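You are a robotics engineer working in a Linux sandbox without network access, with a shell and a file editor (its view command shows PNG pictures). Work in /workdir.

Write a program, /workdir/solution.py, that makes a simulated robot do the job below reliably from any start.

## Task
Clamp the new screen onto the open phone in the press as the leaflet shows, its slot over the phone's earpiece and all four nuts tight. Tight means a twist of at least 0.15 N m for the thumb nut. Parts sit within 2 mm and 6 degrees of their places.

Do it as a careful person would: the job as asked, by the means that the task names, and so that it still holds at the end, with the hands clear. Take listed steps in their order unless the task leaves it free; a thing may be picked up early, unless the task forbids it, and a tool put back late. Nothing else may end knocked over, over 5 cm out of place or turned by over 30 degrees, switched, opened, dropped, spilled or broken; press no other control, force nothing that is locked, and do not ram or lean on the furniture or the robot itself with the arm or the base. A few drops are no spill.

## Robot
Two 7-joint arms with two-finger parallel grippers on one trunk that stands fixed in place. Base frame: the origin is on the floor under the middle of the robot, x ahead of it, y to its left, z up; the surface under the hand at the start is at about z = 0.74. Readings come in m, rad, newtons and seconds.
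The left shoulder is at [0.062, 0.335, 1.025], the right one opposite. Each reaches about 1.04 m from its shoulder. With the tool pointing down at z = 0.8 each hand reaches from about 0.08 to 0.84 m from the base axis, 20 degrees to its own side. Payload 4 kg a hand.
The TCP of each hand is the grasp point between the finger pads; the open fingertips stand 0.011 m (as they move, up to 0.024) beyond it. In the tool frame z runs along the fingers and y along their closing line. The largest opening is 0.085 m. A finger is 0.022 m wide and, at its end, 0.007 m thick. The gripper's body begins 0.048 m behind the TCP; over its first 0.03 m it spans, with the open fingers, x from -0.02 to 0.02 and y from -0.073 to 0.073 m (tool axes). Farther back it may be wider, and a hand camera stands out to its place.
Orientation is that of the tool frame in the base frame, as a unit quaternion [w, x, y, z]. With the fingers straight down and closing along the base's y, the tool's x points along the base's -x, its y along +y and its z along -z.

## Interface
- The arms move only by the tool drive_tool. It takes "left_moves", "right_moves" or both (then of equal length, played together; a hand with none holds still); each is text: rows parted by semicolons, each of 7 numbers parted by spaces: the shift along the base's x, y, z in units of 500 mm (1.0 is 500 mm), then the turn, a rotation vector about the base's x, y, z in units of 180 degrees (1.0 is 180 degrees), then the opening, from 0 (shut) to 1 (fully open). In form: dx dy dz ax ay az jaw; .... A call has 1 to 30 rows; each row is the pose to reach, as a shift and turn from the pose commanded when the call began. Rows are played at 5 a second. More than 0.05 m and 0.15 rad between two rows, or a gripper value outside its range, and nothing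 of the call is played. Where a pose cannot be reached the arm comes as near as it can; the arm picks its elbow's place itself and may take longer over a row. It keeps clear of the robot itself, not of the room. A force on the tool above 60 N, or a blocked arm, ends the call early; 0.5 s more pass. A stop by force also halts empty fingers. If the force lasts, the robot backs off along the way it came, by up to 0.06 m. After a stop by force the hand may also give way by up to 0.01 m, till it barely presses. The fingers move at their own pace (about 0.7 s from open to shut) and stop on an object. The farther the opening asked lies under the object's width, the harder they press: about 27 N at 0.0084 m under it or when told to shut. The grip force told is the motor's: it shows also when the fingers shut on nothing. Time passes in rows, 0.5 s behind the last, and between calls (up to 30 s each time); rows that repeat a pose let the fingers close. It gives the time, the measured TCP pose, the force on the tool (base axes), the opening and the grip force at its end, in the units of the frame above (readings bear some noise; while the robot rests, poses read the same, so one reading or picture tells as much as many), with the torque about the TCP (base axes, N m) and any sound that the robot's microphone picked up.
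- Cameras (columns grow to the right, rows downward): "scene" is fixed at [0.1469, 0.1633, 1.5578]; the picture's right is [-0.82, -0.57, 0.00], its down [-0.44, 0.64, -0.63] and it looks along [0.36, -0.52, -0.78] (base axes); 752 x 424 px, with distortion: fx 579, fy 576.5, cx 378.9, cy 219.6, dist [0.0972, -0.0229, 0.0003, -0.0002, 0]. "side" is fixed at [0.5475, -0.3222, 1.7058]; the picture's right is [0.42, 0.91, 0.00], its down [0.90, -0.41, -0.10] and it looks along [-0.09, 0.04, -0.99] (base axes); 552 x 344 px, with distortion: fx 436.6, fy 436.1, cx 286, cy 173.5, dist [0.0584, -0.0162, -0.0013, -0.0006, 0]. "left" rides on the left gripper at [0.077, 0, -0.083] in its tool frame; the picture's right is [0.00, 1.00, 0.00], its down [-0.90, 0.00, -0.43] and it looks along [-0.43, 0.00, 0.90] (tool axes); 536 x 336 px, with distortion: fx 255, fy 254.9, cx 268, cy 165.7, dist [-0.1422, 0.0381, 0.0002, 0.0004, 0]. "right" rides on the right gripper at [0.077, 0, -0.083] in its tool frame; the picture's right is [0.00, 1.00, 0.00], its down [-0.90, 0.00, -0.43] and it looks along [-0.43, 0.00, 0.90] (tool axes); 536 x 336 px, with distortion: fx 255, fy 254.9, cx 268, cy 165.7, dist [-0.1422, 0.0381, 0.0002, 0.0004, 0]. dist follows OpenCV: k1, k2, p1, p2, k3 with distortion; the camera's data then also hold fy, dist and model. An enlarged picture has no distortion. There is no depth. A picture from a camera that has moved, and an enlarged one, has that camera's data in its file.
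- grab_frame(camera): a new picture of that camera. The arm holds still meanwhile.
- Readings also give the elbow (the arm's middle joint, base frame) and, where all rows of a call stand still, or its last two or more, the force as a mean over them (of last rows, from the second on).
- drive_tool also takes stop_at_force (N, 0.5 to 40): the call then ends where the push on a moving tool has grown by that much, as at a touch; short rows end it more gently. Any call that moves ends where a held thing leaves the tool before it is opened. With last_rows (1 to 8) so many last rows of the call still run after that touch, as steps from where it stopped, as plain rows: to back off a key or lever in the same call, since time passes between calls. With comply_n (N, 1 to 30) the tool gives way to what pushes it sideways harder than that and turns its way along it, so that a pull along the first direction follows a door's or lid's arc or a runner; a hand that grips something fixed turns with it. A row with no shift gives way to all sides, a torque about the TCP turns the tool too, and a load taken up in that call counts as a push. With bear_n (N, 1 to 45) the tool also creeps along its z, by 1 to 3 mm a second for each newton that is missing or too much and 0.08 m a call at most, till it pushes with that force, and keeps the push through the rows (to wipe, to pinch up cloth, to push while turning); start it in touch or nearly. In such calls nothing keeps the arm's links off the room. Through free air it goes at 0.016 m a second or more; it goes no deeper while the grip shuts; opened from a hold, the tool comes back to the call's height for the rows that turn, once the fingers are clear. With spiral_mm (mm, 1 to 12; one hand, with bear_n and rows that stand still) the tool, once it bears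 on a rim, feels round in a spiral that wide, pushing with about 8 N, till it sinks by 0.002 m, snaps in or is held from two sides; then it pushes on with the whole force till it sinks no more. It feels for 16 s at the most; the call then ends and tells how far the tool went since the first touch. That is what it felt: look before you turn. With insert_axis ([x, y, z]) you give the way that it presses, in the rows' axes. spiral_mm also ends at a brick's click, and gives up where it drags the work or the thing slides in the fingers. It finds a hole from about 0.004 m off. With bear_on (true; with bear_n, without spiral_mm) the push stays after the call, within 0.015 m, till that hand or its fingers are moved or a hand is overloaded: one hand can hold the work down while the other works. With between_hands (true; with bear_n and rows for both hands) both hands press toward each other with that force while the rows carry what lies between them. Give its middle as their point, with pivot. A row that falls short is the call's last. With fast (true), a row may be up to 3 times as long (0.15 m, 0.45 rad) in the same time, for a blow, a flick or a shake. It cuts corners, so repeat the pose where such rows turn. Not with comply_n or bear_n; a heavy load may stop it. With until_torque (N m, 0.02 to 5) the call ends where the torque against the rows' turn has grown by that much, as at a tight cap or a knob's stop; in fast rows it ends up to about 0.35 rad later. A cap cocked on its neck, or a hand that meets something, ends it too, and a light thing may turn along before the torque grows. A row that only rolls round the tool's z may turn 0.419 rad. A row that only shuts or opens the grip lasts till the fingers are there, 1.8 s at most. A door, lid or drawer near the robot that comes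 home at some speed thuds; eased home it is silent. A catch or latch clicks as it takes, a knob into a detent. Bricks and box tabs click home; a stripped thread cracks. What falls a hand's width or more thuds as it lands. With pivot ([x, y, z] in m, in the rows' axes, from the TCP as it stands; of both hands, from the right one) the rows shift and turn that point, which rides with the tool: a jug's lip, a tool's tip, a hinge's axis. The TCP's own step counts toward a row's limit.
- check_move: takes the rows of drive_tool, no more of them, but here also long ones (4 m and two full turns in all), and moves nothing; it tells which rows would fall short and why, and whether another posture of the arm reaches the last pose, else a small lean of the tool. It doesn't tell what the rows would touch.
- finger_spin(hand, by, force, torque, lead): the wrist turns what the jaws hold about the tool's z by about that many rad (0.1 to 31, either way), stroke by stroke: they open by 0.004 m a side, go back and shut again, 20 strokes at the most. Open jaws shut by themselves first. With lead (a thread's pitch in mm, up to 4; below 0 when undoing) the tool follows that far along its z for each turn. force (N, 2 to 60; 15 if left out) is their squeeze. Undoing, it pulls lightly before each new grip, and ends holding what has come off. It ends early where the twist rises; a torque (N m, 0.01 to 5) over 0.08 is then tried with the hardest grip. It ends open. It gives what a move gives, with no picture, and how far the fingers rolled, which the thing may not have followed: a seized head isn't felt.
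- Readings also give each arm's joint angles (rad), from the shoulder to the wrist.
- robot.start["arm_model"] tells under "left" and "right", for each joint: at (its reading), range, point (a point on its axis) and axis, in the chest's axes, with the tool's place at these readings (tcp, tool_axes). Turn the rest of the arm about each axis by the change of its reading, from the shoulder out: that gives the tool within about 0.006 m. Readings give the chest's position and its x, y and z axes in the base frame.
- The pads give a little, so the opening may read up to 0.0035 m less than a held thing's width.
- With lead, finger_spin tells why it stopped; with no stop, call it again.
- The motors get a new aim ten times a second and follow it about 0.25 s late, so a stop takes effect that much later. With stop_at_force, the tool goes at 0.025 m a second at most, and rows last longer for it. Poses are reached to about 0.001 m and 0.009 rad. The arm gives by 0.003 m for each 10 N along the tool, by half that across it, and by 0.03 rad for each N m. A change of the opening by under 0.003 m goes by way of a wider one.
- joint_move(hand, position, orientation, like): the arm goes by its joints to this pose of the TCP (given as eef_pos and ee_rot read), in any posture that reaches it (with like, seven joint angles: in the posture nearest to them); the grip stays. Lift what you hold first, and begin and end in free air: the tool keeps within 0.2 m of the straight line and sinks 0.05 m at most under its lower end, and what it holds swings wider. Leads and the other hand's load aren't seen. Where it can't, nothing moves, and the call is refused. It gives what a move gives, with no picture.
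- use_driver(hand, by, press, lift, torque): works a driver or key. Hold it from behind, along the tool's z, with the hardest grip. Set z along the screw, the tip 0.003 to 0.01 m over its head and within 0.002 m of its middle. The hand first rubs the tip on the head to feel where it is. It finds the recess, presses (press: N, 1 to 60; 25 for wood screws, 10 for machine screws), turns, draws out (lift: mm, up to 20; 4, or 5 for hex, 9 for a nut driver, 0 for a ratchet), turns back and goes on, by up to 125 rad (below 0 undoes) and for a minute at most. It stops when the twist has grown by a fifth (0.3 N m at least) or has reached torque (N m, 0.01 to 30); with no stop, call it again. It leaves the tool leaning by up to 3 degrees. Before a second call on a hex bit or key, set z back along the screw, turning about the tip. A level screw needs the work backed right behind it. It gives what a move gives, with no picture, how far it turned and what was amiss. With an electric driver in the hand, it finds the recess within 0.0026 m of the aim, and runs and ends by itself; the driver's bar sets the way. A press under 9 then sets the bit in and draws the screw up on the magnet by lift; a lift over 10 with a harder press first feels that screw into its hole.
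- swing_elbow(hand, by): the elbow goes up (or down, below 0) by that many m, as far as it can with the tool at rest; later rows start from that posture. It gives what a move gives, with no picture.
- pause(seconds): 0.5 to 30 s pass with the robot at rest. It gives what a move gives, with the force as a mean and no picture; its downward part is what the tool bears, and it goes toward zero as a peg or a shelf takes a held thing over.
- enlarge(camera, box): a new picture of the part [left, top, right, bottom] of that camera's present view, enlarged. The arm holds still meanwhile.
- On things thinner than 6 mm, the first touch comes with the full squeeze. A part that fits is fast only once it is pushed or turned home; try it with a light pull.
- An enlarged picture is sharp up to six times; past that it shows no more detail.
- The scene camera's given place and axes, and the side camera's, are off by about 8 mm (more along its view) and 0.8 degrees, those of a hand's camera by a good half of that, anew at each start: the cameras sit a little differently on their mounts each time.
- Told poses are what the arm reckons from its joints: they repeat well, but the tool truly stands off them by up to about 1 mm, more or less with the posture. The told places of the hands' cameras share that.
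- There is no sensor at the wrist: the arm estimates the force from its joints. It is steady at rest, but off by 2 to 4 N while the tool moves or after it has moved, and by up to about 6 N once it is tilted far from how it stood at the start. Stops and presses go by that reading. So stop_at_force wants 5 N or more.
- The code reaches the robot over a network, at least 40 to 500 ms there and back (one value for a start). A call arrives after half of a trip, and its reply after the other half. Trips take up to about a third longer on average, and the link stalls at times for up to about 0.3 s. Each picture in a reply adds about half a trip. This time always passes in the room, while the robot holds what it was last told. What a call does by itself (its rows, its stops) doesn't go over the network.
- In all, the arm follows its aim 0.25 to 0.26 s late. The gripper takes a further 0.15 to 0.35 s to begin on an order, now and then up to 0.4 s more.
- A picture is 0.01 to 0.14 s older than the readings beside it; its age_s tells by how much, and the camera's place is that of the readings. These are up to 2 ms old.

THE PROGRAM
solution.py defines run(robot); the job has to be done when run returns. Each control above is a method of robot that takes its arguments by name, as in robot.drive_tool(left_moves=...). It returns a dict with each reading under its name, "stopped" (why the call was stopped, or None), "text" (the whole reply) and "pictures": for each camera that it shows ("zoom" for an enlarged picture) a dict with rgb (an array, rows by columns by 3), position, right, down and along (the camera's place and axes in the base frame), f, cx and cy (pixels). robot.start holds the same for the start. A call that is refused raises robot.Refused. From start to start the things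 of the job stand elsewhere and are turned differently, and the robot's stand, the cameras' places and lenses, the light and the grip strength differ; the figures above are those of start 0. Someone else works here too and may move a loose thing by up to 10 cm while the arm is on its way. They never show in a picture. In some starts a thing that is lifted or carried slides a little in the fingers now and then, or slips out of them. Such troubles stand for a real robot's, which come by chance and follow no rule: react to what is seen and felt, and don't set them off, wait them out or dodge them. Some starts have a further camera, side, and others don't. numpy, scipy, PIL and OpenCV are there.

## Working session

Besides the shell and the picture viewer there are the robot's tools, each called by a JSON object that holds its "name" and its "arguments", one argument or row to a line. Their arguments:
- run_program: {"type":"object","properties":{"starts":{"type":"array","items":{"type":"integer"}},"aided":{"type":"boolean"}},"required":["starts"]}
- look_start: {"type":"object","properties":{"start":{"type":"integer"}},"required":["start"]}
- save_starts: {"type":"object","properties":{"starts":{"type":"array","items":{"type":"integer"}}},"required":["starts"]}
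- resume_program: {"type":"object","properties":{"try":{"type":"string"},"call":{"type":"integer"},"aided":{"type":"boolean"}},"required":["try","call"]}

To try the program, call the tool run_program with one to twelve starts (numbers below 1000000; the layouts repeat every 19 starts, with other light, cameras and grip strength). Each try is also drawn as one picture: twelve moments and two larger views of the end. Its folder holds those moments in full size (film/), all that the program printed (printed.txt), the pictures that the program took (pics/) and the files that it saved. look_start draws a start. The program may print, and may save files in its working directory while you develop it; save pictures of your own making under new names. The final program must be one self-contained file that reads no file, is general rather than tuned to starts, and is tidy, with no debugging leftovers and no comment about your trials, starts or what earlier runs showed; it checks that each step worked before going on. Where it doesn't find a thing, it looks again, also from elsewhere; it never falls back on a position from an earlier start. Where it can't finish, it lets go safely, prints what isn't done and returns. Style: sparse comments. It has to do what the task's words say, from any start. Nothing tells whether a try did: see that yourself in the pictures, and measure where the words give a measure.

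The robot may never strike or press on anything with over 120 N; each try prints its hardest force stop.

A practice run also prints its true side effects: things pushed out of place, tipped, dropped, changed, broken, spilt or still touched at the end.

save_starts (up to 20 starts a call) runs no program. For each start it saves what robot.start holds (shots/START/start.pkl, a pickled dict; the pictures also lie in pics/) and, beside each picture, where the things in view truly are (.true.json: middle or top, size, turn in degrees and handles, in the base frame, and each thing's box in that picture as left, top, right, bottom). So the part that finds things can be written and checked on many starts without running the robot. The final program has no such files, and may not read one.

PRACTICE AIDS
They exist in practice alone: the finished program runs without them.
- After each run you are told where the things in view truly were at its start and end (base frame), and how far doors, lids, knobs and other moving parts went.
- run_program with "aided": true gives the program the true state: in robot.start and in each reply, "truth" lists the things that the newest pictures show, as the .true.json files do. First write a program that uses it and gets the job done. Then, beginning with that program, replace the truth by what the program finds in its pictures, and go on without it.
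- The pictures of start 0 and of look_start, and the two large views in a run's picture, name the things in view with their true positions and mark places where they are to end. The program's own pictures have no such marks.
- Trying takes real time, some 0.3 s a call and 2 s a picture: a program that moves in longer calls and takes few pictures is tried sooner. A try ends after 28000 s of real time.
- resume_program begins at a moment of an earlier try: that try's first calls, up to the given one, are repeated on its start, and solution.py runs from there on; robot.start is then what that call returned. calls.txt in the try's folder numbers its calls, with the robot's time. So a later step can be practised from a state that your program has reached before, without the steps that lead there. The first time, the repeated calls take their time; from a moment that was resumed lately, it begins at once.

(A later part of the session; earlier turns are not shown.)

{"name": "run_program", "arguments": {
  "starts": [1,3,5,6,7,11,13,14,15,16,17,18]
}}

```text
start 1: the program ran to its end; ended at 424 s after 273 calls; force stops 0; side effects: none; picture: runs/018_start1/film.png
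truly, at the start (base frame, m): press pad middle [0.488, -0.517, 0.755], turned -90.0 degrees; open phone middle [0.502, -0.102, 0.746], turned -91.0 degrees; new screen middle [0.639, -0.523, 0.754], turned -94.0 degrees; pressure bar middle [0.631, -0.256, 0.748], turned -163.0 degrees; pressure bar middle [0.676, -0.133, 0.748], turned 52.0 degrees; thumb nut middle [0.447, -0.349, 0.749], turned 107.0 degrees; thumb nut middle [0.457, -0.21, 0.749], turned 56.0 degrees; thumb nut middle [0.529, -0.363, 0.749], turned 68.0 degrees; thumb nut middle [0.473, -0.263, 0.749], turned -151.0 degrees; yellow patch lead middle [0.538, -0.025, 0.742]; white patch lead middle [0.539, 0.083, 0.742]; blue patch lead middle [0.538, 0.191, 0.743]; yellow barrel plug middle [0.658, -0.003, 0.745], turned -90.0 degrees; long parts mat middle [0.563, -0.52, 0.747], turned -92.0 degrees; yellow usb plug middle [0.657, -0.047, 0.744], turned -90.0 degrees; white usb plug middle [0.657, 0.061, 0.744], turned -90.0 degrees
truly, at the end (base frame, m): press pad middle [0.62, -0.355, 0.756], turned -90.0 degrees; open phone middle [0.62, -0.355, 0.762], turned -90.0 degrees; new screen middle [0.62, -0.355, 0.766], turned -90.0 degrees; pressure bar middle [0.655, -0.355, 0.773], turned 90.0 degrees; pressure bar middle [0.586, -0.356, 0.773], turned -90.0 degrees; thumb nut middle [0.654, -0.313, 0.792], turned 108.0 degrees; thumb nut middle [0.654, -0.397, 0.792], turned 56.0 degrees; thumb nut middle [0.586, -0.313, 0.792], turned 71.0 degrees; thumb nut middle [0.586, -0.397, 0.792], turned -146.0 degrees; long parts mat middle [0.563, -0.52, 0.747], turned -92.0 degrees; leaflet middle [0.846, -0.328, 0.875], turned -90.0 degrees; yellow usb plug middle [0.657, -0.047, 0.744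], turned -90.0 degrees; yellow patch lead middle [0.538, -0.025, 0.742]; yellow barrel plug middle [0.658, -0.003, 0.745], turned -90.0 degrees; white usb plug middle [0.657, 0.061, 0.744], turned -90.0 degrees; white patch lead middle [0.539, 0.083, 0.742]
finished

start 3: the program ran to its end; ended at 383 s after 273 calls; force stops 0; side effects: none; picture: runs/018_start3/film.png
truly, at the start (base frame, m): press pad middle [0.454, -0.503, 0.755], turned -91.0 degrees; open phone middle [0.506, -0.221, 0.746], turned -82.0 degrees; new screen middle [0.605, -0.512, 0.754], turned -95.0 degrees; pressure bar middle [0.464, -0.111, 0.748], turned 145.0 degrees; pressure bar middle [0.625, -0.144, 0.748], turned -97.0 degrees; thumb nut middle [0.441, -0.369, 0.749], turned 29.0 degrees; thumb nut middle [0.467, -0.309, 0.749], turned -109.0 degrees; thumb nut middle [0.431, -0.415, 0.749], turned -89.0 degrees; thumb nut middle [0.384, -0.137, 0.749], turned -110.0 degrees; long parts mat middle [0.53, -0.508, 0.747], turned -93.0 degrees; yellow patch lead middle [0.488, -0.025, 0.742]; white patch lead middle [0.489, 0.083, 0.742]; yellow usb plug middle [0.607, -0.047, 0.744], turned -90.0 degrees; yellow barrel plug middle [0.608, -0.003, 0.745], turned -90.0 degrees; white usb plug middle [0.607, 0.061, 0.744], turned -90.0 degrees; blue patch lead middle [0.488, 0.191, 0.743]
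truly, at the end (base frame, m): press pad middle [0.57, -0.355, 0.756], turned -90.0 degrees; open phone middle [0.57, -0.354, 0.762], turned -90.0 degrees; new screen middle [0.57, -0.354, 0.766], turned -90.0 degrees; pressure bar middle [0.605, -0.355, 0.773], turned 90.0 degrees; pressure bar middle [0.536, -0.355, 0.773], turned 90.0 degrees; thumb nut middle [0.536, -0.397, 0.792], turned 35.0 degrees; thumb nut middle [0.604, -0.313, 0.792], turned -108.0 degrees; thumb nut middle [0.604, -0.397, 0.792], turned -84.0 degrees; thumb nut middle [0.536, -0.313, 0.792], turned -109.0 degrees; long parts mat middle [0.53, -0.508, 0.747], turned -93.0 degrees; leaflet middle [0.791, -0.293, 0.875], turned -89.0 degrees; yellow usb plug middle [0.607, -0.047, 0.744], turned -90.0 degrees; yellow patch lead middle [0.488, -0.025, 0.742]; yellow barrel plug middle [0.608, -0.003, 0.745], turned -90.0 degrees; white usb plug middle [0.607, 0.061, 0.744], turned -90.0 degrees; white patch lead middle [0.489, 0.083, 0.742]
finished

start 5: the program ran to its end; ended at 525 s after 257 calls; force stops 0; side effects: none; picture: runs/018_start5/film.png
truly, at the start (base frame, m): press pad middle [0.541, -0.419, 0.755], turned -84.0 degrees; open phone middle [0.567, -0.105, 0.746], turned 177.0 degrees; new screen middle [0.693, -0.408, 0.754], turned -88.0 degrees; pressure bar middle [0.657, -0.137, 0.748], turned -116.0 degrees; pressure bar middle [0.748, -0.118, 0.748], turned -104.0 degrees; thumb nut middle [0.49, -0.308, 0.749], turned 168.0 degrees; thumb nut middle [0.494, -0.176, 0.749], turned 166.0 degrees; thumb nut middle [0.608, 0.022, 0.747], turned -73.0 degrees; thumb nut middle [0.735, 0.009, 0.748], turned -143.0 degrees; blue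 patch lead middle [0.588, 0.291, 0.743]; focus bracket middle [0.61, 0.794, 0.764], turned -84.0 degrees; blue network plug middle [0.709, 0.313, 0.745], turned -90.0 degrees; long parts mat middle [0.617, -0.413, 0.747], turned -86.0 degrees; blue network plug middle [0.709, 0.269, 0.745], turned -90.0 degrees; white patch lead middle [0.589, 0.183, 0.742]
truly, at the end (base frame, m): press pad middle [0.67, -0.255, 0.756], turned -90.0 degrees; open phone middle [0.67, -0.255, 0.762], turned -90.0 degrees; new screen middle [0.67, -0.255, 0.766], turned -90.0 degrees; pressure bar middle [0.705, -0.255, 0.773], turned -90.0 degrees; pressure bar middle [0.636, -0.254, 0.773], turned -90.0 degrees; thumb nut middle [0.704, -0.213, 0.792], turned 107.0 degrees; thumb nut middle [0.636, -0.297, 0.792], turned 168.0 degrees; thumb nut middle [0.637, 0.019, 0.747], turned -74.0 degrees; thumb nut middle [0.735, 0.009, 0.748], turned -143.0 degrees; leaflet middle [0.889, -0.235, 0.875], turned -90.0 degrees; long parts mat middle [0.617, -0.413, 0.747], turned -86.0 degrees; yellow usb plug middle [0.707, 0.053, 0.744], turned -90.0 degrees; yellow patch lead middle [0.588, 0.075, 0.742]; yellow barrel plug middle [0.708, 0.097, 0.745], turned -90.0 degrees; blue patch lead middle [0.588, 0.291, 0.743]; focus bracket middle [0.61, 0.794, 0.764], turned -84.0 degrees
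FAILED Trouble('there is no room to grip the nut') at call 257

start 6: the program ran to its end; ended at 499 s after 272 calls; force stops 0; side effects: none; picture: runs/018_start6/film.png
truly, at the start (base frame, m): press pad middle [0.534, -0.368, 0.755], turned -88.0 degrees; open phone middle [0.544, -0.085, 0.746], turned 11.0 degrees; new screen middle [0.686, -0.368, 0.754], turned -92.0 degrees; pressure bar middle [0.655, -0.132, 0.748], turned 114.0 degrees; pressure bar middle [0.739, -0.134, 0.748], turned 103.0 degrees; thumb nut middle [0.577, -0.249, 0.749], turned -163.0 degrees; thumb nut middle [0.524, -0.223, 0.749], turned 107.0 degrees; thumb nut middle [0.477, -0.184, 0.748], turned -163.0 degrees; thumb nut middle [0.724, -0.007, 0.749], turned 132.0 degrees; long parts mat middle [0.61, -0.368, 0.747], turned -90.0 degrees; yellow patch lead middle [0.588, 0.075, 0.742]; white patch lead middle [0.589, 0.183, 0.742]; yellow usb plug middle [0.707, 0.053, 0.744], turned -90.0 degrees; yellow barrel plug middle [0.708, 0.097, 0.745], turned -90.0 degrees; white usb plug middle [0.707, 0.161, 0.744], turned -90.0 degrees; white usb-c plug middle [0.708, 0.205, 0.743], turned -90.0 degrees
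truly, at the end (base frame, m): press pad middle [0.67, -0.255, 0.756], turned -90.0 degrees; open phone middle [0.67, -0.255, 0.762], turned -90.0 degrees; new screen middle [0.67, -0.255, 0.766], turned -90.0 degrees; pressure bar middle [0.705, -0.254, 0.773], turned -90.0 degrees; pressure bar middle [0.636, -0.254, 0.773], turned -90.0 degrees; thumb nut middle [0.704, -0.213, 0.792], turned -163.0 degrees; thumb nut middle [0.636, -0.297, 0.792], turned 108.0 degrees; thumb nut middle [0.704, -0.297, 0.792], turned -171.0 degrees; thumb nut middle [0.724, -0.007, 0.749], turned 132.0 degrees; long parts mat middle [0.61, -0.368, 0.747], turned -90.0 degrees; leaflet middle [0.889, -0.235, 0.875], turned -90.0 degrees; yellow usb plug middle [0.707, 0.053, 0.744], turned -90.0 degrees; yellow patch lead middle [0.588, 0.075, 0.742]; yellow barrel plug middle [0.708, 0.097, 0.745], turned -90.0 degrees
FAILED Trouble('the nut could not be put in its place') at call 272

start 7: the program ran to its end; ended at 460 s after 258 calls; force stops 0; side effects: none; picture: runs/018_start7/film.png
truly, at the start (base frame, m): press pad middle [0.493, -0.413, 0.755], turned -89.0 degrees; open phone middle [0.512, -0.139, 0.746], turned -85.0 degrees; new screen middle [0.645, -0.415, 0.754], turned -93.0 degrees; pressure bar middle [0.622, -0.1, 0.748], turned -78.0 degrees; pressure bar middle [0.69, -0.086, 0.748], turned -91.0 degrees; thumb nut middle [0.466, -0.254, 0.749], turned 82.0 degrees; thumb nut middle [0.515, -0.243, 0.749], turned 7.0 degrees; thumb nut middle [0.486, -0.328, 0.749], turned -121.0 degrees; thumb nut middle [0.515, 0.005, 0.748], turned 60.0 degrees; long parts mat middle [0.569, -0.414, 0.747], turned -91.0 degrees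; yellow patch lead middle [0.538, 0.075, 0.742]; white patch lead middle [0.539, 0.183, 0.742]
truly, at the end (base frame, m): press pad middle [0.62, -0.255, 0.756], turned -90.0 degrees; open phone middle [0.62, -0.255, 0.762], turned -90.0 degrees; new screen middle [0.62, -0.257, 0.767], turned -90.0 degrees; pressure bar middle [0.586, -0.254, 0.774], turned -90.0 degrees; pressure bar middle [0.655, -0.255, 0.774], turned -90.0 degrees; thumb nut middle [0.586, -0.297, 0.792], turned 81.0 degrees; thumb nut middle [0.654, -0.297, 0.792], turned -1.0 degrees; thumb nut middle [0.654, -0.213, 0.792], turned -121.0 degrees; thumb nut middle [0.586, -0.213, 0.792], turned 62.0 degrees; long parts mat middle [0.569, -0.414, 0.747], turned -91.0 degrees; leaflet middle [0.839, -0.235, 0.875], turned -90.0 degrees; yellow usb plug middle [0.657, 0.053, 0.744], turned -90.0 degrees; yellow patch lead middle [0.538, 0.075, 0.742]; yellow barrel plug middle [0.658, 0.097, 0.745], turned -90.0 degrees; white usb plug middle [0.657, 0.161, 0.744], turned -90.0 degrees; white patch lead middle [0.539, 0.183, 0.742]
finished

start 11: the program ran to its end; ended at 244 s after 130 calls; force stops 0; side effects: none; picture: runs/018_start11/film.png
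truly, at the start (base frame, m): press pad middle [0.435, -0.417, 0.755], turned -88.0 degrees; open phone middle [0.462, -0.13, 0.746], turned 119.0 degrees; new screen middle [0.587, -0.417, 0.754], turned -92.0 degrees; pressure bar middle [0.597, -0.028, 0.748], turned -154.0 degrees; pressure bar middle [0.602, -0.174, 0.748], turned 175.0 degrees; thumb nut middle [0.656, -0.105, 0.749], turned 129.0 degrees; thumb nut middle [0.434, -0.269, 0.749], turned -89.0 degrees; thumb nut middle [0.379, -0.264, 0.749], turned 39.0 degrees; thumb nut middle [0.459, -0.317, 0.749], turned 100.0 degrees; yellow patch lead middle [0.488, 0.075, 0.742]; yellow usb plug middle [0.607, 0.053, 0.744], turned -90.0 degrees; yellow barrel plug middle [0.608, 0.097, 0.745], turned -90.0 degrees; long parts mat middle [0.511, -0.417, 0.747], turned -90.0 degrees; white patch lead middle [0.489, 0.183, 0.742]
truly, at the end (base frame, m): press pad middle [0.57, -0.255, 0.756], turned -90.0 degrees; open phone middle [0.57, -0.255, 0.762], turned -90.0 degrees; new screen middle [0.57, -0.255, 0.766], turned -90.0 degrees; pressure bar middle [0.604, -0.255, 0.773], turned -90.0 degrees; pressure bar middle [0.602, -0.174, 0.748], turned 175.0 degrees; thumb nut middle [0.656, -0.105, 0.749], turned 129.0 degrees; thumb nut middle [0.434, -0.269, 0.749], turned -89.0 degrees; thumb nut middle [0.379, -0.264, 0.749], turned 39.0 degrees; thumb nut middle [0.459, -0.317, 0.749], turned 100.0 degrees; leaflet middle [0.789, -0.235, 0.875], turned -90.0 degrees; yellow usb plug middle [0.607, 0.053, 0.744], turned -90.0 degrees; long parts mat middle [0.511, -0.417, 0.747], turned -90.0 degrees; yellow patch lead middle [0.488, 0.075, 0.742]; yellow barrel plug middle [0.608, 0.097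, 0.745], turned -90.0 degrees; white usb plug middle [0.607, 0.161, 0.744], turned -90.0 degrees; white patch lead middle [0.489, 0.183, 0.742]
FAILED Trouble('there is no room to grip the bar') at call 130

start 13: the program ran to its end; ended at 636 s after 322 calls; force stops 0; side effects: none; picture: runs/018_start13/film.png
truly, at the start (base frame, m): press pad middle [0.391, -0.508, 0.755], turned -87.0 degrees; open phone middle [0.379, -0.162, 0.746], turned 117.0 degrees; new screen middle [0.543, -0.504, 0.754], turned -91.0 degrees; pressure bar middle [0.568, -0.174, 0.748], turned 37.0 degrees; pressure bar middle [0.486, -0.233, 0.748], turned 93.0 degrees; thumb nut middle [0.35, -0.314, 0.749], turned 24.0 degrees; thumb nut middle [0.611, -0.419, 0.749], turned -101.0 degrees; thumb nut middle [0.362, -0.368, 0.749], turned -95.0 degrees; thumb nut middle [0.489, -0.083, 0.747], turned -115.0 degrees; yellow patch lead middle [0.438, -0.025, 0.742]; long parts mat middle [0.467, -0.506, 0.747], turned -89.0 degrees; yellow usb plug middle [0.557, -0.047, 0.744], turned -90.0 degrees; yellow barrel plug middle [0.558, -0.003, 0.745], turned -90.0 degrees; white patch lead middle [0.439, 0.083, 0.742]; white usb plug middle [0.557, 0.061, 0.744], turned -90.0 degrees; white usb-c plug middle [0.558, 0.105, 0.743], turned -90.0 degrees
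truly, at the end (base frame, m): press pad middle [0.52, -0.355, 0.756], turned -90.0 degrees; open phone middle [0.52, -0.355, 0.762], turned -90.0 degrees; new screen middle [0.52, -0.354, 0.766], turned -90.0 degrees; pressure bar middle [0.554, -0.355, 0.773], turned -90.0 degrees; pressure bar middle [0.486, -0.355, 0.773], turned -90.0 degrees; thumb nut middle [0.554, -0.313, 0.792], turned -37.0 degrees; thumb nut middle [0.554, -0.397, 0.792], turned -72.0 degrees; thumb nut middle [0.486, -0.397, 0.792], turned -99.0 degrees; thumb nut middle [0.486, -0.313, 0.792], turned 66.0 degrees; long parts mat middle [0.467, -0.506, 0.747], turned -89.0 degrees; leaflet middle [0.739, -0.335, 0.875], turned -90.0 degrees; yellow usb plug middle [0.557, -0.047, 0.744], turned -90.0 degrees; yellow patch lead middle [0.438, -0.025, 0.742]; yellow barrel plug middle [0.558, -0.003, 0.745], turned -90.0 degrees; white usb plug middle [0.557, 0.061, 0.744], turned -90.0 degrees; blue patch lead middle [0.438, 0.191, 0.743]
finished

start 14: the program ran to its end; ended at 497 s after 317 calls; force stops 0; side effects: none; picture: runs/018_start14/film.png
truly, at the start (base frame, m): press pad middle [0.354, -0.508, 0.755], turned -87.0 degrees; open phone middle [0.344, -0.231, 0.746], turned -88.0 degrees; new screen middle [0.506, -0.507, 0.754], turned -91.0 degrees; pressure bar middle [0.485, -0.222, 0.748], turned -93.0 degrees; pressure bar middle [0.566, -0.184, 0.748], turned -96.0 degrees; thumb nut middle [0.298, -0.143, 0.749], turned -114.0 degrees; thumb nut middle [0.372, -0.082, 0.747], turned 1.0 degrees; thumb nut middle [0.364, -0.356, 0.749], turned -64.0 degrees; thumb nut middle [0.422, -0.155, 0.749], turned -56.0 degrees; yellow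 patch lead middle [0.388, -0.025, 0.742]; white patch lead middle [0.389, 0.083, 0.742]; yellow usb plug middle [0.507, -0.047, 0.744], turned -90.0 degrees; yellow barrel plug middle [0.508, -0.003, 0.745], turned -90.0 degrees; white usb plug middle [0.507, 0.061, 0.744], turned -90.0 degrees; white usb-c plug middle [0.508, 0.105, 0.743], turned -90.0 degrees; blue patch lead middle [0.388, 0.191, 0.743]
truly, at the end (base frame, m): press pad middle [0.47, -0.355, 0.756], turned -90.0 degrees; open phone middle [0.47, -0.354, 0.762], turned -90.0 degrees; new screen middle [0.47, -0.354, 0.766], turned -90.0 degrees; pressure bar middle [0.505, -0.355, 0.773], turned 90.0 degrees; pressure bar middle [0.436, -0.354, 0.773], turned 90.0 degrees; thumb nut middle [0.504, -0.397, 0.792], turned -107.0 degrees; thumb nut middle [0.436, -0.313, 0.792], turned 1.0 degrees; thumb nut middle [0.504, -0.313, 0.792], turned -65.0 degrees; thumb nut middle [0.436, -0.397, 0.792], turned -56.0 degrees; long parts mat middle [0.43, -0.507, 0.747], turned -89.0 degrees; leaflet middle [0.695, -0.307, 0.875], turned -90.0 degrees; yellow usb plug middle [0.507, -0.047, 0.744], turned -90.0 degrees; yellow patch lead middle [0.388, -0.025, 0.742]; yellow barrel plug middle [0.508, -0.003, 0.745], turned -90.0 degrees; blue patch lead middle [0.388, 0.191, 0.743]; white usb plug middle [0.507, 0.061, 0.744], turned -90.0 degrees
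finished

start 15: the program ran to its end; ended at 398 s after 250 calls; force stops 0; side effects: none; picture: runs/018_start15/film.png
truly, at the start (base frame, m): press pad middle [0.543, -0.38, 0.755], turned -86.0 degrees; open phone middle [0.572, -0.123, 0.746], turned -92.0 degrees; new screen middle [0.695, -0.374, 0.754], turned -90.0 degrees; pressure bar middle [0.722, -0.081, 0.748], turned -138.0 degrees; pressure bar middle [0.556, -0.237, 0.748], turned -103.0 degrees; thumb nut middle [0.665, -0.162, 0.749], turned 1.0 degrees; thumb nut middle [0.642, -0.062, 0.749], turned 6.0 degrees; thumb nut middle [0.486, -0.22, 0.749], turned 107.0 degrees; thumb nut middle [0.517, -0.052, 0.749], turned 28.0 degrees; long parts mat middle [0.619, -0.377, 0.747], turned -88.0 degrees; yellow patch lead middle [0.588, 0.075, 0.742]; white patch lead middle [0.589, 0.183, 0.742]; yellow usb plug middle [0.707, 0.053, 0.744], turned -90.0 degrees; blue patch lead middle [0.588, 0.291, 0.743]; yellow barrel plug middle [0.708, 0.097, 0.745], turned -90.0 degrees
truly, at the end (base frame, m): press pad middle [0.67, -0.255, 0.756], turned -90.0 degrees; open phone middle [0.67, -0.254, 0.762], turned -90.0 degrees; new screen middle [0.67, -0.254, 0.766], turned -90.0 degrees; pressure bar middle [0.636, -0.255, 0.773], turned -90.0 degrees; pressure bar middle [0.705, -0.255, 0.773], turned -90.0 degrees; thumb nut middle [0.636, -0.213, 0.792], turned -74.0 degrees; thumb nut middle [0.636, -0.297, 0.792], turned 1.0 degrees; thumb nut middle [0.704, -0.213, 0.792], turned 108.0 degrees; thumb nut middle [0.704, -0.297, 0.792], turned 31.0 degrees; long parts mat middle [0.619, -0.377, 0.747], turned -88.0 degrees; leaflet middle [0.891, -0.242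, 0.875], turned -90.0 degrees; yellow usb plug middle [0.707, 0.053, 0.744], turned -90.0 degrees; yellow patch lead middle [0.588, 0.075, 0.742]; yellow barrel plug middle [0.708, 0.097, 0.745], turned -90.0 degrees; white usb plug middle [0.707, 0.161, 0.744], turned -90.0 degrees; white patch lead middle [0.589, 0.183, 0.742]
finished

start 16: the program ran to its end; ended at 488 s after 274 calls; force stops 0; side effects: none; picture: runs/018_start16/film.png
truly, at the start (base frame, m): press pad middle [0.496, -0.487, 0.755], turned -95.0 degrees; open phone middle [0.495, -0.151, 0.746], turned -124.0 degrees; new screen middle [0.647, -0.507, 0.754], turned -99.0 degrees; pressure bar middle [0.626, -0.192, 0.748], turned -94.0 degrees; pressure bar middle [0.699, -0.191, 0.748], turned -106.0 degrees; thumb nut middle [0.62, -0.099, 0.749], turned -103.0 degrees; thumb nut middle [0.693, -0.095, 0.748], turned -38.0 degrees; thumb nut middle [0.495, -0.337, 0.749], turned 144.0 degrees; thumb nut middle [0.47, -0.289, 0.749], turned 170.0 degrees; yellow patch lead middle [0.538, -0.025, 0.742]; long parts mat middle [0.571, -0.497, 0.747], turned -97.0 degrees; white patch lead middle [0.539, 0.083, 0.742]; yellow usb plug middle [0.657, -0.047, 0.744], turned -90.0 degrees; yellow barrel plug middle [0.658, -0.003, 0.745], turned -90.0 degrees; white usb plug middle [0.657, 0.061, 0.744], turned -90.0 degrees; white usb-c plug middle [0.658, 0.105, 0.743], turned -90.0 degrees
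truly, at the end (base frame, m): press pad middle [0.62, -0.355, 0.756], turned -90.0 degrees; open phone middle [0.62, -0.355, 0.762], turned -90.0 degrees; new screen middle [0.62, -0.356, 0.766], turned -90.0 degrees; pressure bar middle [0.586, -0.355, 0.773], turned 90.0 degrees; pressure bar middle [0.655, -0.355, 0.773], turned 90.0 degrees; thumb nut middle [0.612, -0.098, 0.749], turned 74.0 degrees; thumb nut middle [0.693, -0.095, 0.748], turned -38.0 degrees; thumb nut middle [0.654, -0.313, 0.792], turned 130.0 degrees; thumb nut middle [0.586, -0.397, 0.792], turned 173.0 degrees; long parts mat middle [0.571, -0.497, 0.747], turned -97.0 degrees; leaflet middle [0.839, -0.335, 0.875], turned -90.0 degrees; yellow usb plug middle [0.657, -0.047, 0.744], turned -90.0 degrees; yellow patch lead middle [0.538, -0.025, 0.742]; yellow barrel plug middle [0.658, -0.003, 0.745], turned -90.0 degrees
FAILED Trouble('the nut could not be put in its place') at call 274

start 17: the program ran to its end; ended at 461 s after 287 calls; force stops 0; side effects: none; picture: runs/018_start17/film.png
truly, at the start (base frame, m): press pad middle [0.546, -0.375, 0.755], turned -86.0 degrees; open phone middle [0.594, -0.134, 0.746], turned -85.0 degrees; new screen middle [0.698, -0.369, 0.754], turned -90.0 degrees; pressure bar middle [0.606, -0.005, 0.748], turned 12.0 degrees; pressure bar middle [0.726, -0.149, 0.748], turned -34.0 degrees; thumb nut middle [0.568, -0.209, 0.749], turned -100.0 degrees; thumb nut middle [0.559, -0.063, 0.749], turned 94.0 degrees; thumb nut middle [0.521, -0.227, 0.749], turned -117.0 degrees; thumb nut middle [0.645, -0.062, 0.749], turned -106.0 degrees; long parts mat middle [0.622, -0.372, 0.747], turned -88.0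 degrees; yellow patch lead middle [0.588, 0.075, 0.742]; white patch lead middle [0.589, 0.183, 0.742]; yellow usb plug middle [0.707, 0.053, 0.744], turned -90.0 degrees; yellow barrel plug middle [0.708, 0.097, 0.745], turned -90.0 degrees; blue patch lead middle [0.588, 0.291, 0.743]; white usb plug middle [0.707, 0.161, 0.744], turned -90.0 degrees
truly, at the end (base frame, m): press pad middle [0.67, -0.255, 0.756], turned -90.0 degrees; open phone middle [0.67, -0.255, 0.762], turned -90.0 degrees; new screen middle [0.67, -0.255, 0.766], turned -90.0 degrees; pressure bar middle [0.705, -0.254, 0.773], turned 90.0 degrees; pressure bar middle [0.636, -0.255, 0.773], turned 90.0 degrees; thumb nut middle [0.636, -0.297, 0.792], turned -107.0 degrees; thumb nut middle [0.636, -0.213, 0.792], turned 108.0 degrees; thumb nut middle [0.704, -0.213, 0.792], turned -113.0 degrees; thumb nut middle [0.704, -0.297, 0.792], turned -107.0 degrees; long parts mat middle [0.622, -0.372, 0.747], turned -88.0 degrees; leaflet middle [0.889, -0.235, 0.875], turned -90.0 degrees; yellow usb plug middle [0.707, 0.053, 0.744], turned -90.0 degrees; yellow patch lead middle [0.588, 0.075, 0.742]; yellow barrel plug middle [0.708, 0.097, 0.745], turned -90.0 degrees; white usb plug middle [0.707, 0.161, 0.744], turned -90.0 degrees; white patch lead middle [0.589, 0.183, 0.742]
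finished

start 18: the program ran to its end; ended at 473 s after 281 calls; force stops 0; side effects: none; picture: runs/018_start18/film.png
truly, at the start (base frame, m): press pad middle [0.459, -0.375, 0.755], turned -90.0 degrees; open phone middle [0.436, -0.151, 0.746], turned -95.0 degrees; new screen middle [0.611, -0.38, 0.754], turned -94.0 degrees; pressure bar middle [0.628, -0.139, 0.748], turned -90.0 degrees; pressure bar middle [0.5, 0.001, 0.748], turned 13.0 degrees; thumb nut middle [0.558, -0.167, 0.749], turned -69.0 degrees; thumb nut middle [0.417, -0.282, 0.749], turned -36.0 degrees; thumb nut middle [0.446, -0.227, 0.749], turned -62.0 degrees; thumb nut middle [0.45, -0.069, 0.749], turned 172.0 degrees; yellow usb plug middle [0.607, 0.053, 0.744], turned -90.0 degrees; yellow patch lead middle [0.488, 0.075, 0.742]; yellow barrel plug middle [0.608, 0.097, 0.745], turned -90.0 degrees; white usb plug middle [0.607, 0.161, 0.744], turned -90.0 degrees; white patch lead middle [0.489, 0.183, 0.742]; white usb-c plug middle [0.608, 0.205, 0.743], turned -90.0 degrees; long parts mat middle [0.535, -0.377, 0.747], turned -92.0 degrees
truly, at the end (base frame, m): press pad middle [0.57, -0.255, 0.756], turned -90.0 degrees; open phone middle [0.57, -0.255, 0.762], turned -90.0 degrees; new screen middle [0.571, -0.254, 0.766], turned -90.0 degrees; pressure bar middle [0.536, -0.254, 0.773], turned -90.0 degrees; pressure bar middle [0.605, -0.255, 0.773], turned 90.0 degrees; thumb nut middle [0.536, -0.213, 0.792], turned -144.0 degrees; thumb nut middle [0.604, -0.213, 0.792], turned -36.0 degrees; thumb nut middle [0.536, -0.297, 0.792], turned -65.0 degrees; thumb nut middle [0.604, -0.297, 0.792], turned 174.0 degrees;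 long parts mat middle [0.535, -0.377, 0.747], turned -92.0 degrees; leaflet middle [0.794, -0.264, 0.875], turned -90.0 degrees; yellow usb plug middle [0.607, 0.053, 0.744], turned -90.0 degrees; yellow patch lead middle [0.488, 0.075, 0.742]; yellow barrel plug middle [0.608, 0.097, 0.745], turned -90.0 degrees; white usb plug middle [0.607, 0.161, 0.744], turned -90.0 degrees; blue patch lead middle [0.488, 0.291, 0.743]
finished
```

```bash
cd /workdir && ls && ls src w && wc -l src/*.py && cat build.sh && cat src/a_base.py src/b_view.py src/c_models.py
```

```text
build.sh
pics
runs
shots
solution.py
src
start0
w
src:
a_base.py
b_view.py
c_models.py
d_find.py
e_arm.py
f_setup.py
g_grasp.py
h_job.py

w:
a.png
b.png
base0.py
base1.py
bench.pkl
dev.py
fitparts.py
fitpress.py
full.py
lib.py
mont.py
presspar.pkl
presspar2.pkl
quick.py
resume.py
sh.py
sum.py
t1.py
t2.py
t3.py
t4.py
t5.py
t6.py
t7.py
truth.py
vis0.py
x1.py
   78 src/a_base.py
   68 src/b_view.py
  204 src/c_models.py
  111 src/d_find.py
  223 src/e_arm.py
   86 src/f_setup.py
   85 src/g_grasp.py
  364 src/h_job.py
 1219 total
cd /workdir; cat src/[a-z]_*.py w/dev.py "$@" > solution.py; python3 -c "import ast;ast.parse(open('solution.py').read())"; wc -l solution.py
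"""Clamp a new screen onto an open phone in a four-stud press, with one arm and its hand camera.

Poses are 4x4 matrices. The press frame lies on the plate's top, x toward the leaflet.
A part's frame lies in the middle of its underside, x along its length, toward the earpiece.
"""
import itertools

import cv2
import numpy as np
from scipy.ndimage import map_coordinates
from scipy.spatial.transform import Rotation

MM = 1e-3
TABLE = 0.74
PLATE_HEIGHT = 14 * MM
STUD_X, STUD_Y, STUD_TOP = 34.2 * MM, 42.25 * MM, 34 * MM
MAX_OPENING = 0.085
LEAST_REACH, REACH, FULL_REACH = 0.27, 0.718, 0.732
WRIST = 0.31
UP = np.array([0.0, 0.0, 1.0])


class Trouble(Exception):
    """A step that cannot be finished."""


def pose(p=(0, 0, 0), turn=(0, 0, 0)):
    T = np.eye(4)
    T[:3, :3] = cv2.Rodrigues(np.asarray(turn, float))[0]
    T[:3, 3] = p
    return T


def flat(x, y, z, yaw=0.0):
    return pose((x, y, z), (0, 0, yaw))


def inv(T):
    out = np.eye(4)
    out[:3, :3] = T[:3, :3].T
    out[:3, 3] = -T[:3, :3].T @ T[:3, 3]
    return out


def apply(T, P):
    return np.asarray(P) @ T[:3, :3].T + T[:3, 3]


def raised(T, dz):
    return pose((0, 0, dz)) @ T


def rotvec(R):
    return Rotation.from_matrix(R[:3, :3]).as_rotvec()


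def yaw_of(T):
    return np.arctan2(-T[0, 1], T[1, 1])


def tilt_of(T):
    return np.arccos(min(1.0, abs(T[2, 2])))


def unit(v):
    return v / (np.linalg.norm(v, axis=-1, keepdims=True) + 1e-12)


def ramp(x, low, high):
    return np.clip((x - low) / (high - low), 0, 1)


def fingertip(opening):
    """How far the fingertips stand beyond the TCP; they swing on parallel links."""
    return np.sqrt(0.05715 ** 2 - (0.03706 - (MAX_OPENING - opening) / 2) ** 2) - 0.0327


DOWN = pose(turn=(0, np.pi, 0))


class View:
    """A picture with its camera; tool is the TCP's pose if the camera rides on the hand."""

    def __init__(self, picture, tool=None, opening=None, mount=np.eye(4)):
        self.rgb = np.ascontiguousarray(picture["rgb"])
        self.size = np.array(self.rgb.shape[1::-1])
        u, _, vt = np.linalg.svd(np.array([picture[k] for k in ("right", "down", "along")], float).T)
        self.told = pose(picture["position"])
        self.told[:3, :3] = u @ vt
        self.T = self.told @ mount
        self.f = np.array([picture["f"], picture.get("fy", picture["f"])], float)
        self.c = np.array([picture["cx"], picture["cy"]], float) - 0.5
        self.dist = np.array(picture.get("dist", np.zeros(5)), float)
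        self.level = colours(self.rgb[::2, ::2])[1]
        self.free = np.ones(self.rgb.shape[:2], np.uint8)
        self.tool = tool
        if tool is not None:
            self.hide_fingers(opening)

    def hide_fingers(self, opening):
        half, tip = opening / 2, fingertip(opening)
        pad = [(0.0115, half - 0.0005, tip), (0.0115, half + 0.008, tip), (0.0115, half + 0.014, tip - 0.012),
               (0.0115, half - 0.0005, tip - 0.038), (0.0115, half + 0.014, tip - 0.038)]
        link = [(0.019, half + 0.006, tip - 0.03), (0.016, half + 0.027, tip - 0.03), (0.02, 0.075, -0.05),
                (0.02, half + 0.002, tip - 0.045), (0.02, 0.012, -0.047)]
        body = [(0.02, 0.0, -0.046), (0.02, 0.075, -0.046), (0.02, 0.0, -0.06)]
        for side, corners in itertools.product((-1, 1), (pad, link, body)):
            P = np.vstack([np.array(corners) * [sx, side, 1] for sx in (-1, 1)])
            uv = np.round(self.project(apply(self.tool, P))).astype(np.int32)
            cv2.fillConvexPoly(self.free, cv2.convexHull(uv), 0)

    def project(self, P):
        v = (np.asarray(P) - self.T[:3, 3]) @ self.T[:3, :3]
        xy = v[..., :2] / np.maximum(v[..., 2:], 1e-3)
        if self.dist.any():
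            x, y = xy[..., 0], xy[..., 1]
            k1, k2, p1, p2 = self.dist[:4]
            r2 = np.minimum(x * x + y * y, 3.0)
            k = 1 + k1 * r2 + k2 * r2 * r2
            xy = np.stack([x * k + 2 * p1 * x * y + p2 * (r2 + 2 * x * x),
                           y * k + p1 * (r2 + 2 * y * y) + 2 * p2 * x * y], -1)
        return np.clip(xy * self.f + self.c, -1e4, 1e4)

    def sees(self, uv, border=2):
        inside = ((uv >= border) & (uv < self.size - 1 - border)).all(-1)
        at = np.clip(np.round(uv), 0, self.size - 1).astype(int)
        return inside & (self.free[at[..., 1], at[..., 0]] > 0)

    def scale(self, point):
        """Pixels per metre at a point."""
        return self.f[0] / np.linalg.norm(point - self.T[:3, 3])


class Map:
    """A view's colour classes laid flat on the xy plane of a frame; rows run along x, columns along y."""

    def __init__(self, view, frame, low, high, cell):
        self.frame, self.cell = frame, cell
        self.x, self.y = np.meshgrid(np.arange(low[0], high[0], cell), np.arange(low[1], high[1], cell), indexing="ij")
        points = apply(frame, np.stack([self.x, self.y, 0 * self.x], -1))
        uv = view.project(points).astype(np.float32)
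        blur = max(0.3, 0.4 * cell * view.scale(points.mean((0, 1))))
        smooth = cv2.GaussianBlur(view.rgb.astype(np.float32), (0, 0), blur)
        self.seen = view.sees(uv)
        rgb = cv2.remap(smooth, uv[..., 0], uv[..., 1], cv2.INTER_LINEAR) * self.seen[..., None]
        self.classes = {name: c.astype(np.float32) for name, c in colours(rgb, view.level)[0].items()}


def colours(rgb, level=None):
    """Soft colour classes, each from 0 to 1, and the brightness of the blue mat that they are scaled by."""
    h, s, v = cv2.split(cv2.cvtColor(rgb.astype(np.float32) / 255, cv2.COLOR_RGB2HSV))

    def hue(middle, width):
        return ramp(np.abs((h - middle + 180) % 360 - 180), width + 5, width)

    blue = hue(197, 17) * ramp(s, 0.3, 0.45)
    level = level or (np.median(v[blue > 0.5]) if (blue > 0.5).sum() > 200 else np.percentile(v, 75) + 1e-3)
    lit = ramp(v, 0.03, 0.08)
    return {"blue": blue,
            "orange": hue(22, 8) * ramp(s, 0.35, 0.55) * lit,
            "red": hue(-4, 15) * ramp(s, 0.25, 0.4) * lit,
            "green": hue(150, 22) * ramp(s, 0.15, 0.3) * lit,
            "gold": hue(45, 13) * np.maximum(ramp(s, 0.42, 0.6), ramp(v / level, 1.4, 1.6)) * lit,
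            "dark": ramp(v / level, 0.8, 0.45) * lit,
            "pale": ramp(s, 0.4, 0.25) * ramp(v / level, 0.6, 1.0)}, level


def box(x, y, x0, x1, y0, y1, radius=0.0):
    """Signed distance to a rounded rectangle."""
    qx = np.abs(x - (x0 + x1) / 2) - (x1 - x0) / 2 + radius
    qy = np.abs(y - (y0 + y1) / 2) - (y1 - y0) / 2 + radius
    return np.hypot(np.maximum(qx, 0), np.maximum(qy, 0)) + np.minimum(np.maximum(qx, qy), 0) - radius


def band(distance, low, high):
    return (distance > low) & (distance < high)


# Edge samples are rows of: point (mm), tangent, outward direction, the normals of the two faces
# that meet there, and the colour change to expect on the way out (zero for any change).
BRIGHTER, DARKER, ANY = (0.34, 0.33, 0.33), (-0.34, -0.33, -0.33), (0, 0, 0)
REDDER, GREENER, LESS_RED, LESS_ORANGE = (1, 0, 0), (0, 1, 0), (-0.8, 0.4, 0.4), (-0.7, 0, 0.7)


def samples(point, tangent, out, face_a, face_b, change):
    columns = [np.broadcast_to(np.array(c, float), (len(point), 3)) for c in (point, tangent, out, face_a, face_b, change)]
    return np.stack(columns, 1)


def contour(x0, x1, y0, y1, radius=2.0, step=2.5):
    """Points and outward normals around a rounded rectangle."""
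    middle, core = np.array([x0 + x1, y0 + y1]) / 2, np.array([x1 - x0, y1 - y0]) / 2 - radius
    points, normals = [], []
    for axis, side in itertools.product((0, 1), (-1, 1)):
        normal, along = side * np.eye(2)[axis], np.eye(2)[1 - axis]
        count = int(2 * core[1 - axis] / step)
        for t in (np.arange(count) + 0.5) / max(count, 1) * 2 - 1:
            points.append(middle + normal * (core[axis] + radius) + along * t * core[1 - axis])
            normals.append(normal)
    count = 4 * int(np.pi / 2 * radius / step + 0.2)
    for angle in (np.arange(count) + 0.5) / max(count, 1) * 2 * np.pi:
        normal = np.array([np.cos(angle), np.sin(angle)])
        points.append(middle + np.sign(normal) * core + radius * normal)
        normals.append(normal)
    return np.array(points), np.array(normals)


def ring(x, y, radius, step):
    return contour(x - radius, x + radius, y - radius, y + radius, radius, step)


def printed(outline, z, change):
    """An edge in a top face."""
    point, out = np.c_[outline[0], np.full(len(outline[0]), z)], np.c_[outline[1], np.zeros(len(outline[1]))]
    return samples(point, np.cross(UP, out), out, UP, -UP, change)


def rim(outline, z, face, change):
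    """An edge between a wall and the top (face 1) or the underside (face -1)."""
    edges = printed(outline, z, change)
    edges[:, 3], edges[:, 4] = face * UP, edges[:, 2]
    return edges


def guide_edges():
    profile = np.array([(0, 0), (5, 0), (5, 8.55), (1.8, 8.55), (0, 7.05)])
    rows = []
    for inner, low, high, axes in ((29.55, 48.65, 61.65, [0, 1, 2]), (61.7, 16.5, 29.5, [1, 0, 2])):
        corners = np.c_[np.zeros(5), profile + (inner, 0)]
        sides = np.roll(corners, -1, 0) - corners
        faces = unit(np.cross(sides, (1, 0, 0)))
        block = []
        for i, corner in enumerate(corners):
            along = corner + np.outer(np.linspace(low + 2, high - 2, 8), (1, 0, 0))
            block.append(samples(along, (1, 0, 0), faces[i - 1] + faces[i], faces[i - 1], faces[i], BRIGHTER))
            for x, end in ((low, (-1, 0, 0)), (high, (1, 0, 0))):
                across = corner + (x, 0, 0) + np.outer((0.3, 0.5, 0.7), sides[i])
                if np.linalg.norm(sides[i]) > 3:
                    block.append(samples(across, unit(sides[i]), faces[i] + end, faces[i], end, BRIGHTER))
        for sx, sy in itertools.product((-1, 1), (-1, 1)):
            mirrored = np.vstack(block)
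            mirrored[:, :5] = mirrored[:, :5][..., axes] * (sx, sy, 1)
            rows.append(mirrored)
    return np.vstack(rows)


class Kind:
    """A kind of thing, given in mm.

    face is the height of its colour pattern; pattern(x, y) lists (colour, where it is, where it is not).
    period is its symmetry about z, and tops are (outline, height) of what a finger could land on.
    A loose part also has its count, the height it usually lies at, the width it is gripped at, and
    the fingertips' possible heights over its underside and shifts from its middle, best first.
    """

    def __init__(self, name, size, face, period, edges, pattern, tops, count=0, rest=0, width=0, grips=(), shifts=()):
        self.name, self.period, self.pattern, self.count = name, period, pattern, count
        self.size, self.face, self.rest, self.width, self.grips, self.shifts = (
            np.array(value) * MM for value in (size, face, rest, width, grips, shifts))
        self.tops = np.vstack([printed(outline, z, ANY)[:, 0] for outline, z in tops]) * MM
        self.edges = np.vstack(edges)
        self.edges[:, 0] *= MM

    def corners(self, T, margin=0.0):
        x, y, z = self.size / (2, 2, 1) + (margin, margin, 0)
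        return apply(T, list(itertools.product((-x, x), (-y, y), (0, z))))


def press_pattern(x, y):
    plate = box(x, y, -77.7, 77.7, -61.75, 61.75, 6)
    guides = np.minimum(box(abs(x), abs(y), 48.6, 61.6, 29.5, 34.5), box(abs(x), abs(y), 61.7, 66.7, 16.5, 29.5))
    return [("blue", band(plate, 5, 13), band(plate, -20, -1)), ("dark", guides < 1, band(guides, 5, 12))]


def pad_pattern(x, y):
    body = box(x, y, -61, 61, -29, 29, 7.7)
    return [("orange", band(body, -12, 0), band(body, 0, 8))]


BATTERY, SHIELD, CHIP = (-40.8, 16.7, -17.7, 22.06), (24.9, 44.4, -0.16, 20.0), (26.35, 40.76, -19.84, -3.26)
BOARDS = (-55.1, -44.3, -22.1, 22.1), (20.35, 55.2, -23.2, 23.2)
DISPLAY, SLOT = (-48.2, 45.8, -24.4, 24.4), (51.4, 53.4, -7.3, 7.3)


def phone_pattern(x, y):
    battery, shield, chip = (box(x, y, *b) < 0 for b in (BATTERY, SHIELD, CHIP))
    boards = ((box(x, y, *BOARDS[0]) < 0) | (box(x, y, *BOARDS[1]) < 0)) & ~shield & ~chip
    body = box(x, y, -61, 61, -29, 29, 7)
    return [("green", boards, battery | shield | band(body, -3, 4)), ("dark", battery | chip, shield | band(body, -4, 0))]


def screen_pattern(x, y):
    display = box(x, y, *DISPLAY)
    bezel = (box(x, y, -59.65, 59.65, -27.5, 27.5, 6) < 0) & (display > 0)
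    return [("dark", band(display, -8, 0), bezel), ("pale", bezel, band(display, -8, 0))]


def bar_pattern(x, y):
    body = np.minimum(box(x, y, -33, 33, -9, 9), np.hypot(abs(x) - 42.2, y) - 10.6)
    return [("red", body < 0, band(body, 1, 8))]


def nut_pattern(x, y):
    r = np.hypot(x, y)
    return [("gold", band(r, 4.5, 11.5), band(r, 14, 20) | (r < 2.5))]


def bar_edges():
    rows = []
    for side in (-1, 1):
        points, normals = ring(side * 42.2, 0, 10.55, 1.2)
        outer = side * normals[:, 0] > -0.5
        flank = np.c_[np.linspace(-30, 30, 24), np.full(24, side * 9.0)], np.tile((0.0, side), (24, 1))
        rows += [printed((points[outer], normals[outer]), 12, LESS_RED), printed(flank, 12, LESS_RED),
                 printed(ring(side * 42.2, 0, 3.33, 1.0), 12, REDDER)]
    return rows


def press_tops():
    tops = [(contour(-77.7, 77.7, -61.75, 61.75, 5.8, 1), 0)]
    for sx, sy in itertools.product((-1, 1), (-1, 1)):
        tops.append((ring(sx * STUD_X / MM, sy * STUD_Y / MM, 3, 1), STUD_TOP / MM))
        for x0, x1, y0, y1 in ((48.6, 61.6, 29.5, 34.5), (61.7, 66.7, 16.5, 29.5)):
            tops.append((contour(*sorted((sx * x0, sx * x1)), *sorted((sy * y0, sy * y1)), 0.1, 1), 8.55))
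    return tops


CASE = contour(-61, 61, -29, 29, 7.7)
PRESS = Kind("press", (155.4, 123.5, 0), 4, np.pi,
             [guide_edges(), rim(contour(-77.7, 77.7, -61.75, 61.75, 5.8, 4), 0, 1, (-1, 0, 0))], press_pattern,
             press_tops())
PAD = Kind("pad", (122, 58, 4), 4, np.pi, [rim(CASE, 4, 1, LESS_ORANGE), rim(CASE, 0, -1, LESS_ORANGE)], pad_pattern,
           [(CASE, 4)], count=1, rest=-1, width=58, grips=(-1, 0.5), shifts=(0, 5, -5, 10, -10))
PHONE = Kind("phone", (122, 58, 8.7), 7.2, 2 * np.pi,
             [printed(contour(*b), 7.2, change) for b, change in
              ((BATTERY, BRIGHTER), (SHIELD, DARKER), (CHIP, GREENER), (BOARDS[0], REDDER), (BOARDS[1], REDDER))],
             phone_pattern, [(CASE, 8.7)],
             count=1, rest=-12, width=58, grips=(1.5, 3, 4.5), shifts=(0, 5, -5, 10, -10, 14, -14))
SCREEN = Kind("screen", (119.3, 55, 2.3), 2.3, 2 * np.pi,
              [printed(outline, 2.3, BRIGHTER) for outline in
               (contour(*DISPLAY, 1.0), contour(*SLOT, 1.0, 0.6), ring(52.4, -14.5, 2.1, 0.7))],
              screen_pattern, [(contour(-59.65, 59.65, -27.5, 27.5, 6), 2.3)],
              count=1, rest=-1, width=55, grips=(-1.5, 0.3), shifts=(0, 5, -5))
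BAR = Kind("bar", (105.6, 21.2, 12), 12, np.pi, bar_edges(), bar_pattern,
           [(outline, 12) for outline in (contour(-42, 42, -9, 9), ring(-42.2, 0, 10.6, 1), ring(42.2, 0, 10.6, 1))],
           count=2, rest=-12, width=18, grips=(2, 4.5, 7), shifts=(0, 6, -6, 12, -12, 18, -18))
NUT = Kind("nut", (24.6, 24.6, 13), 13, 0,
           [printed(ring(0, 0, 12.33, 0.75), 13, ANY), printed(ring(0, 0, 3.36, 0.5), 13, REDDER)], nut_pattern,
           [(ring(0, 0, 12.3, 1), 13)], count=4, rest=-12, width=24.4, grips=(2.5, 5, 7.5), shifts=(0, 2, -2, 4, -4))
PARTS = PAD, PHONE, SCREEN, BAR, NUT
```

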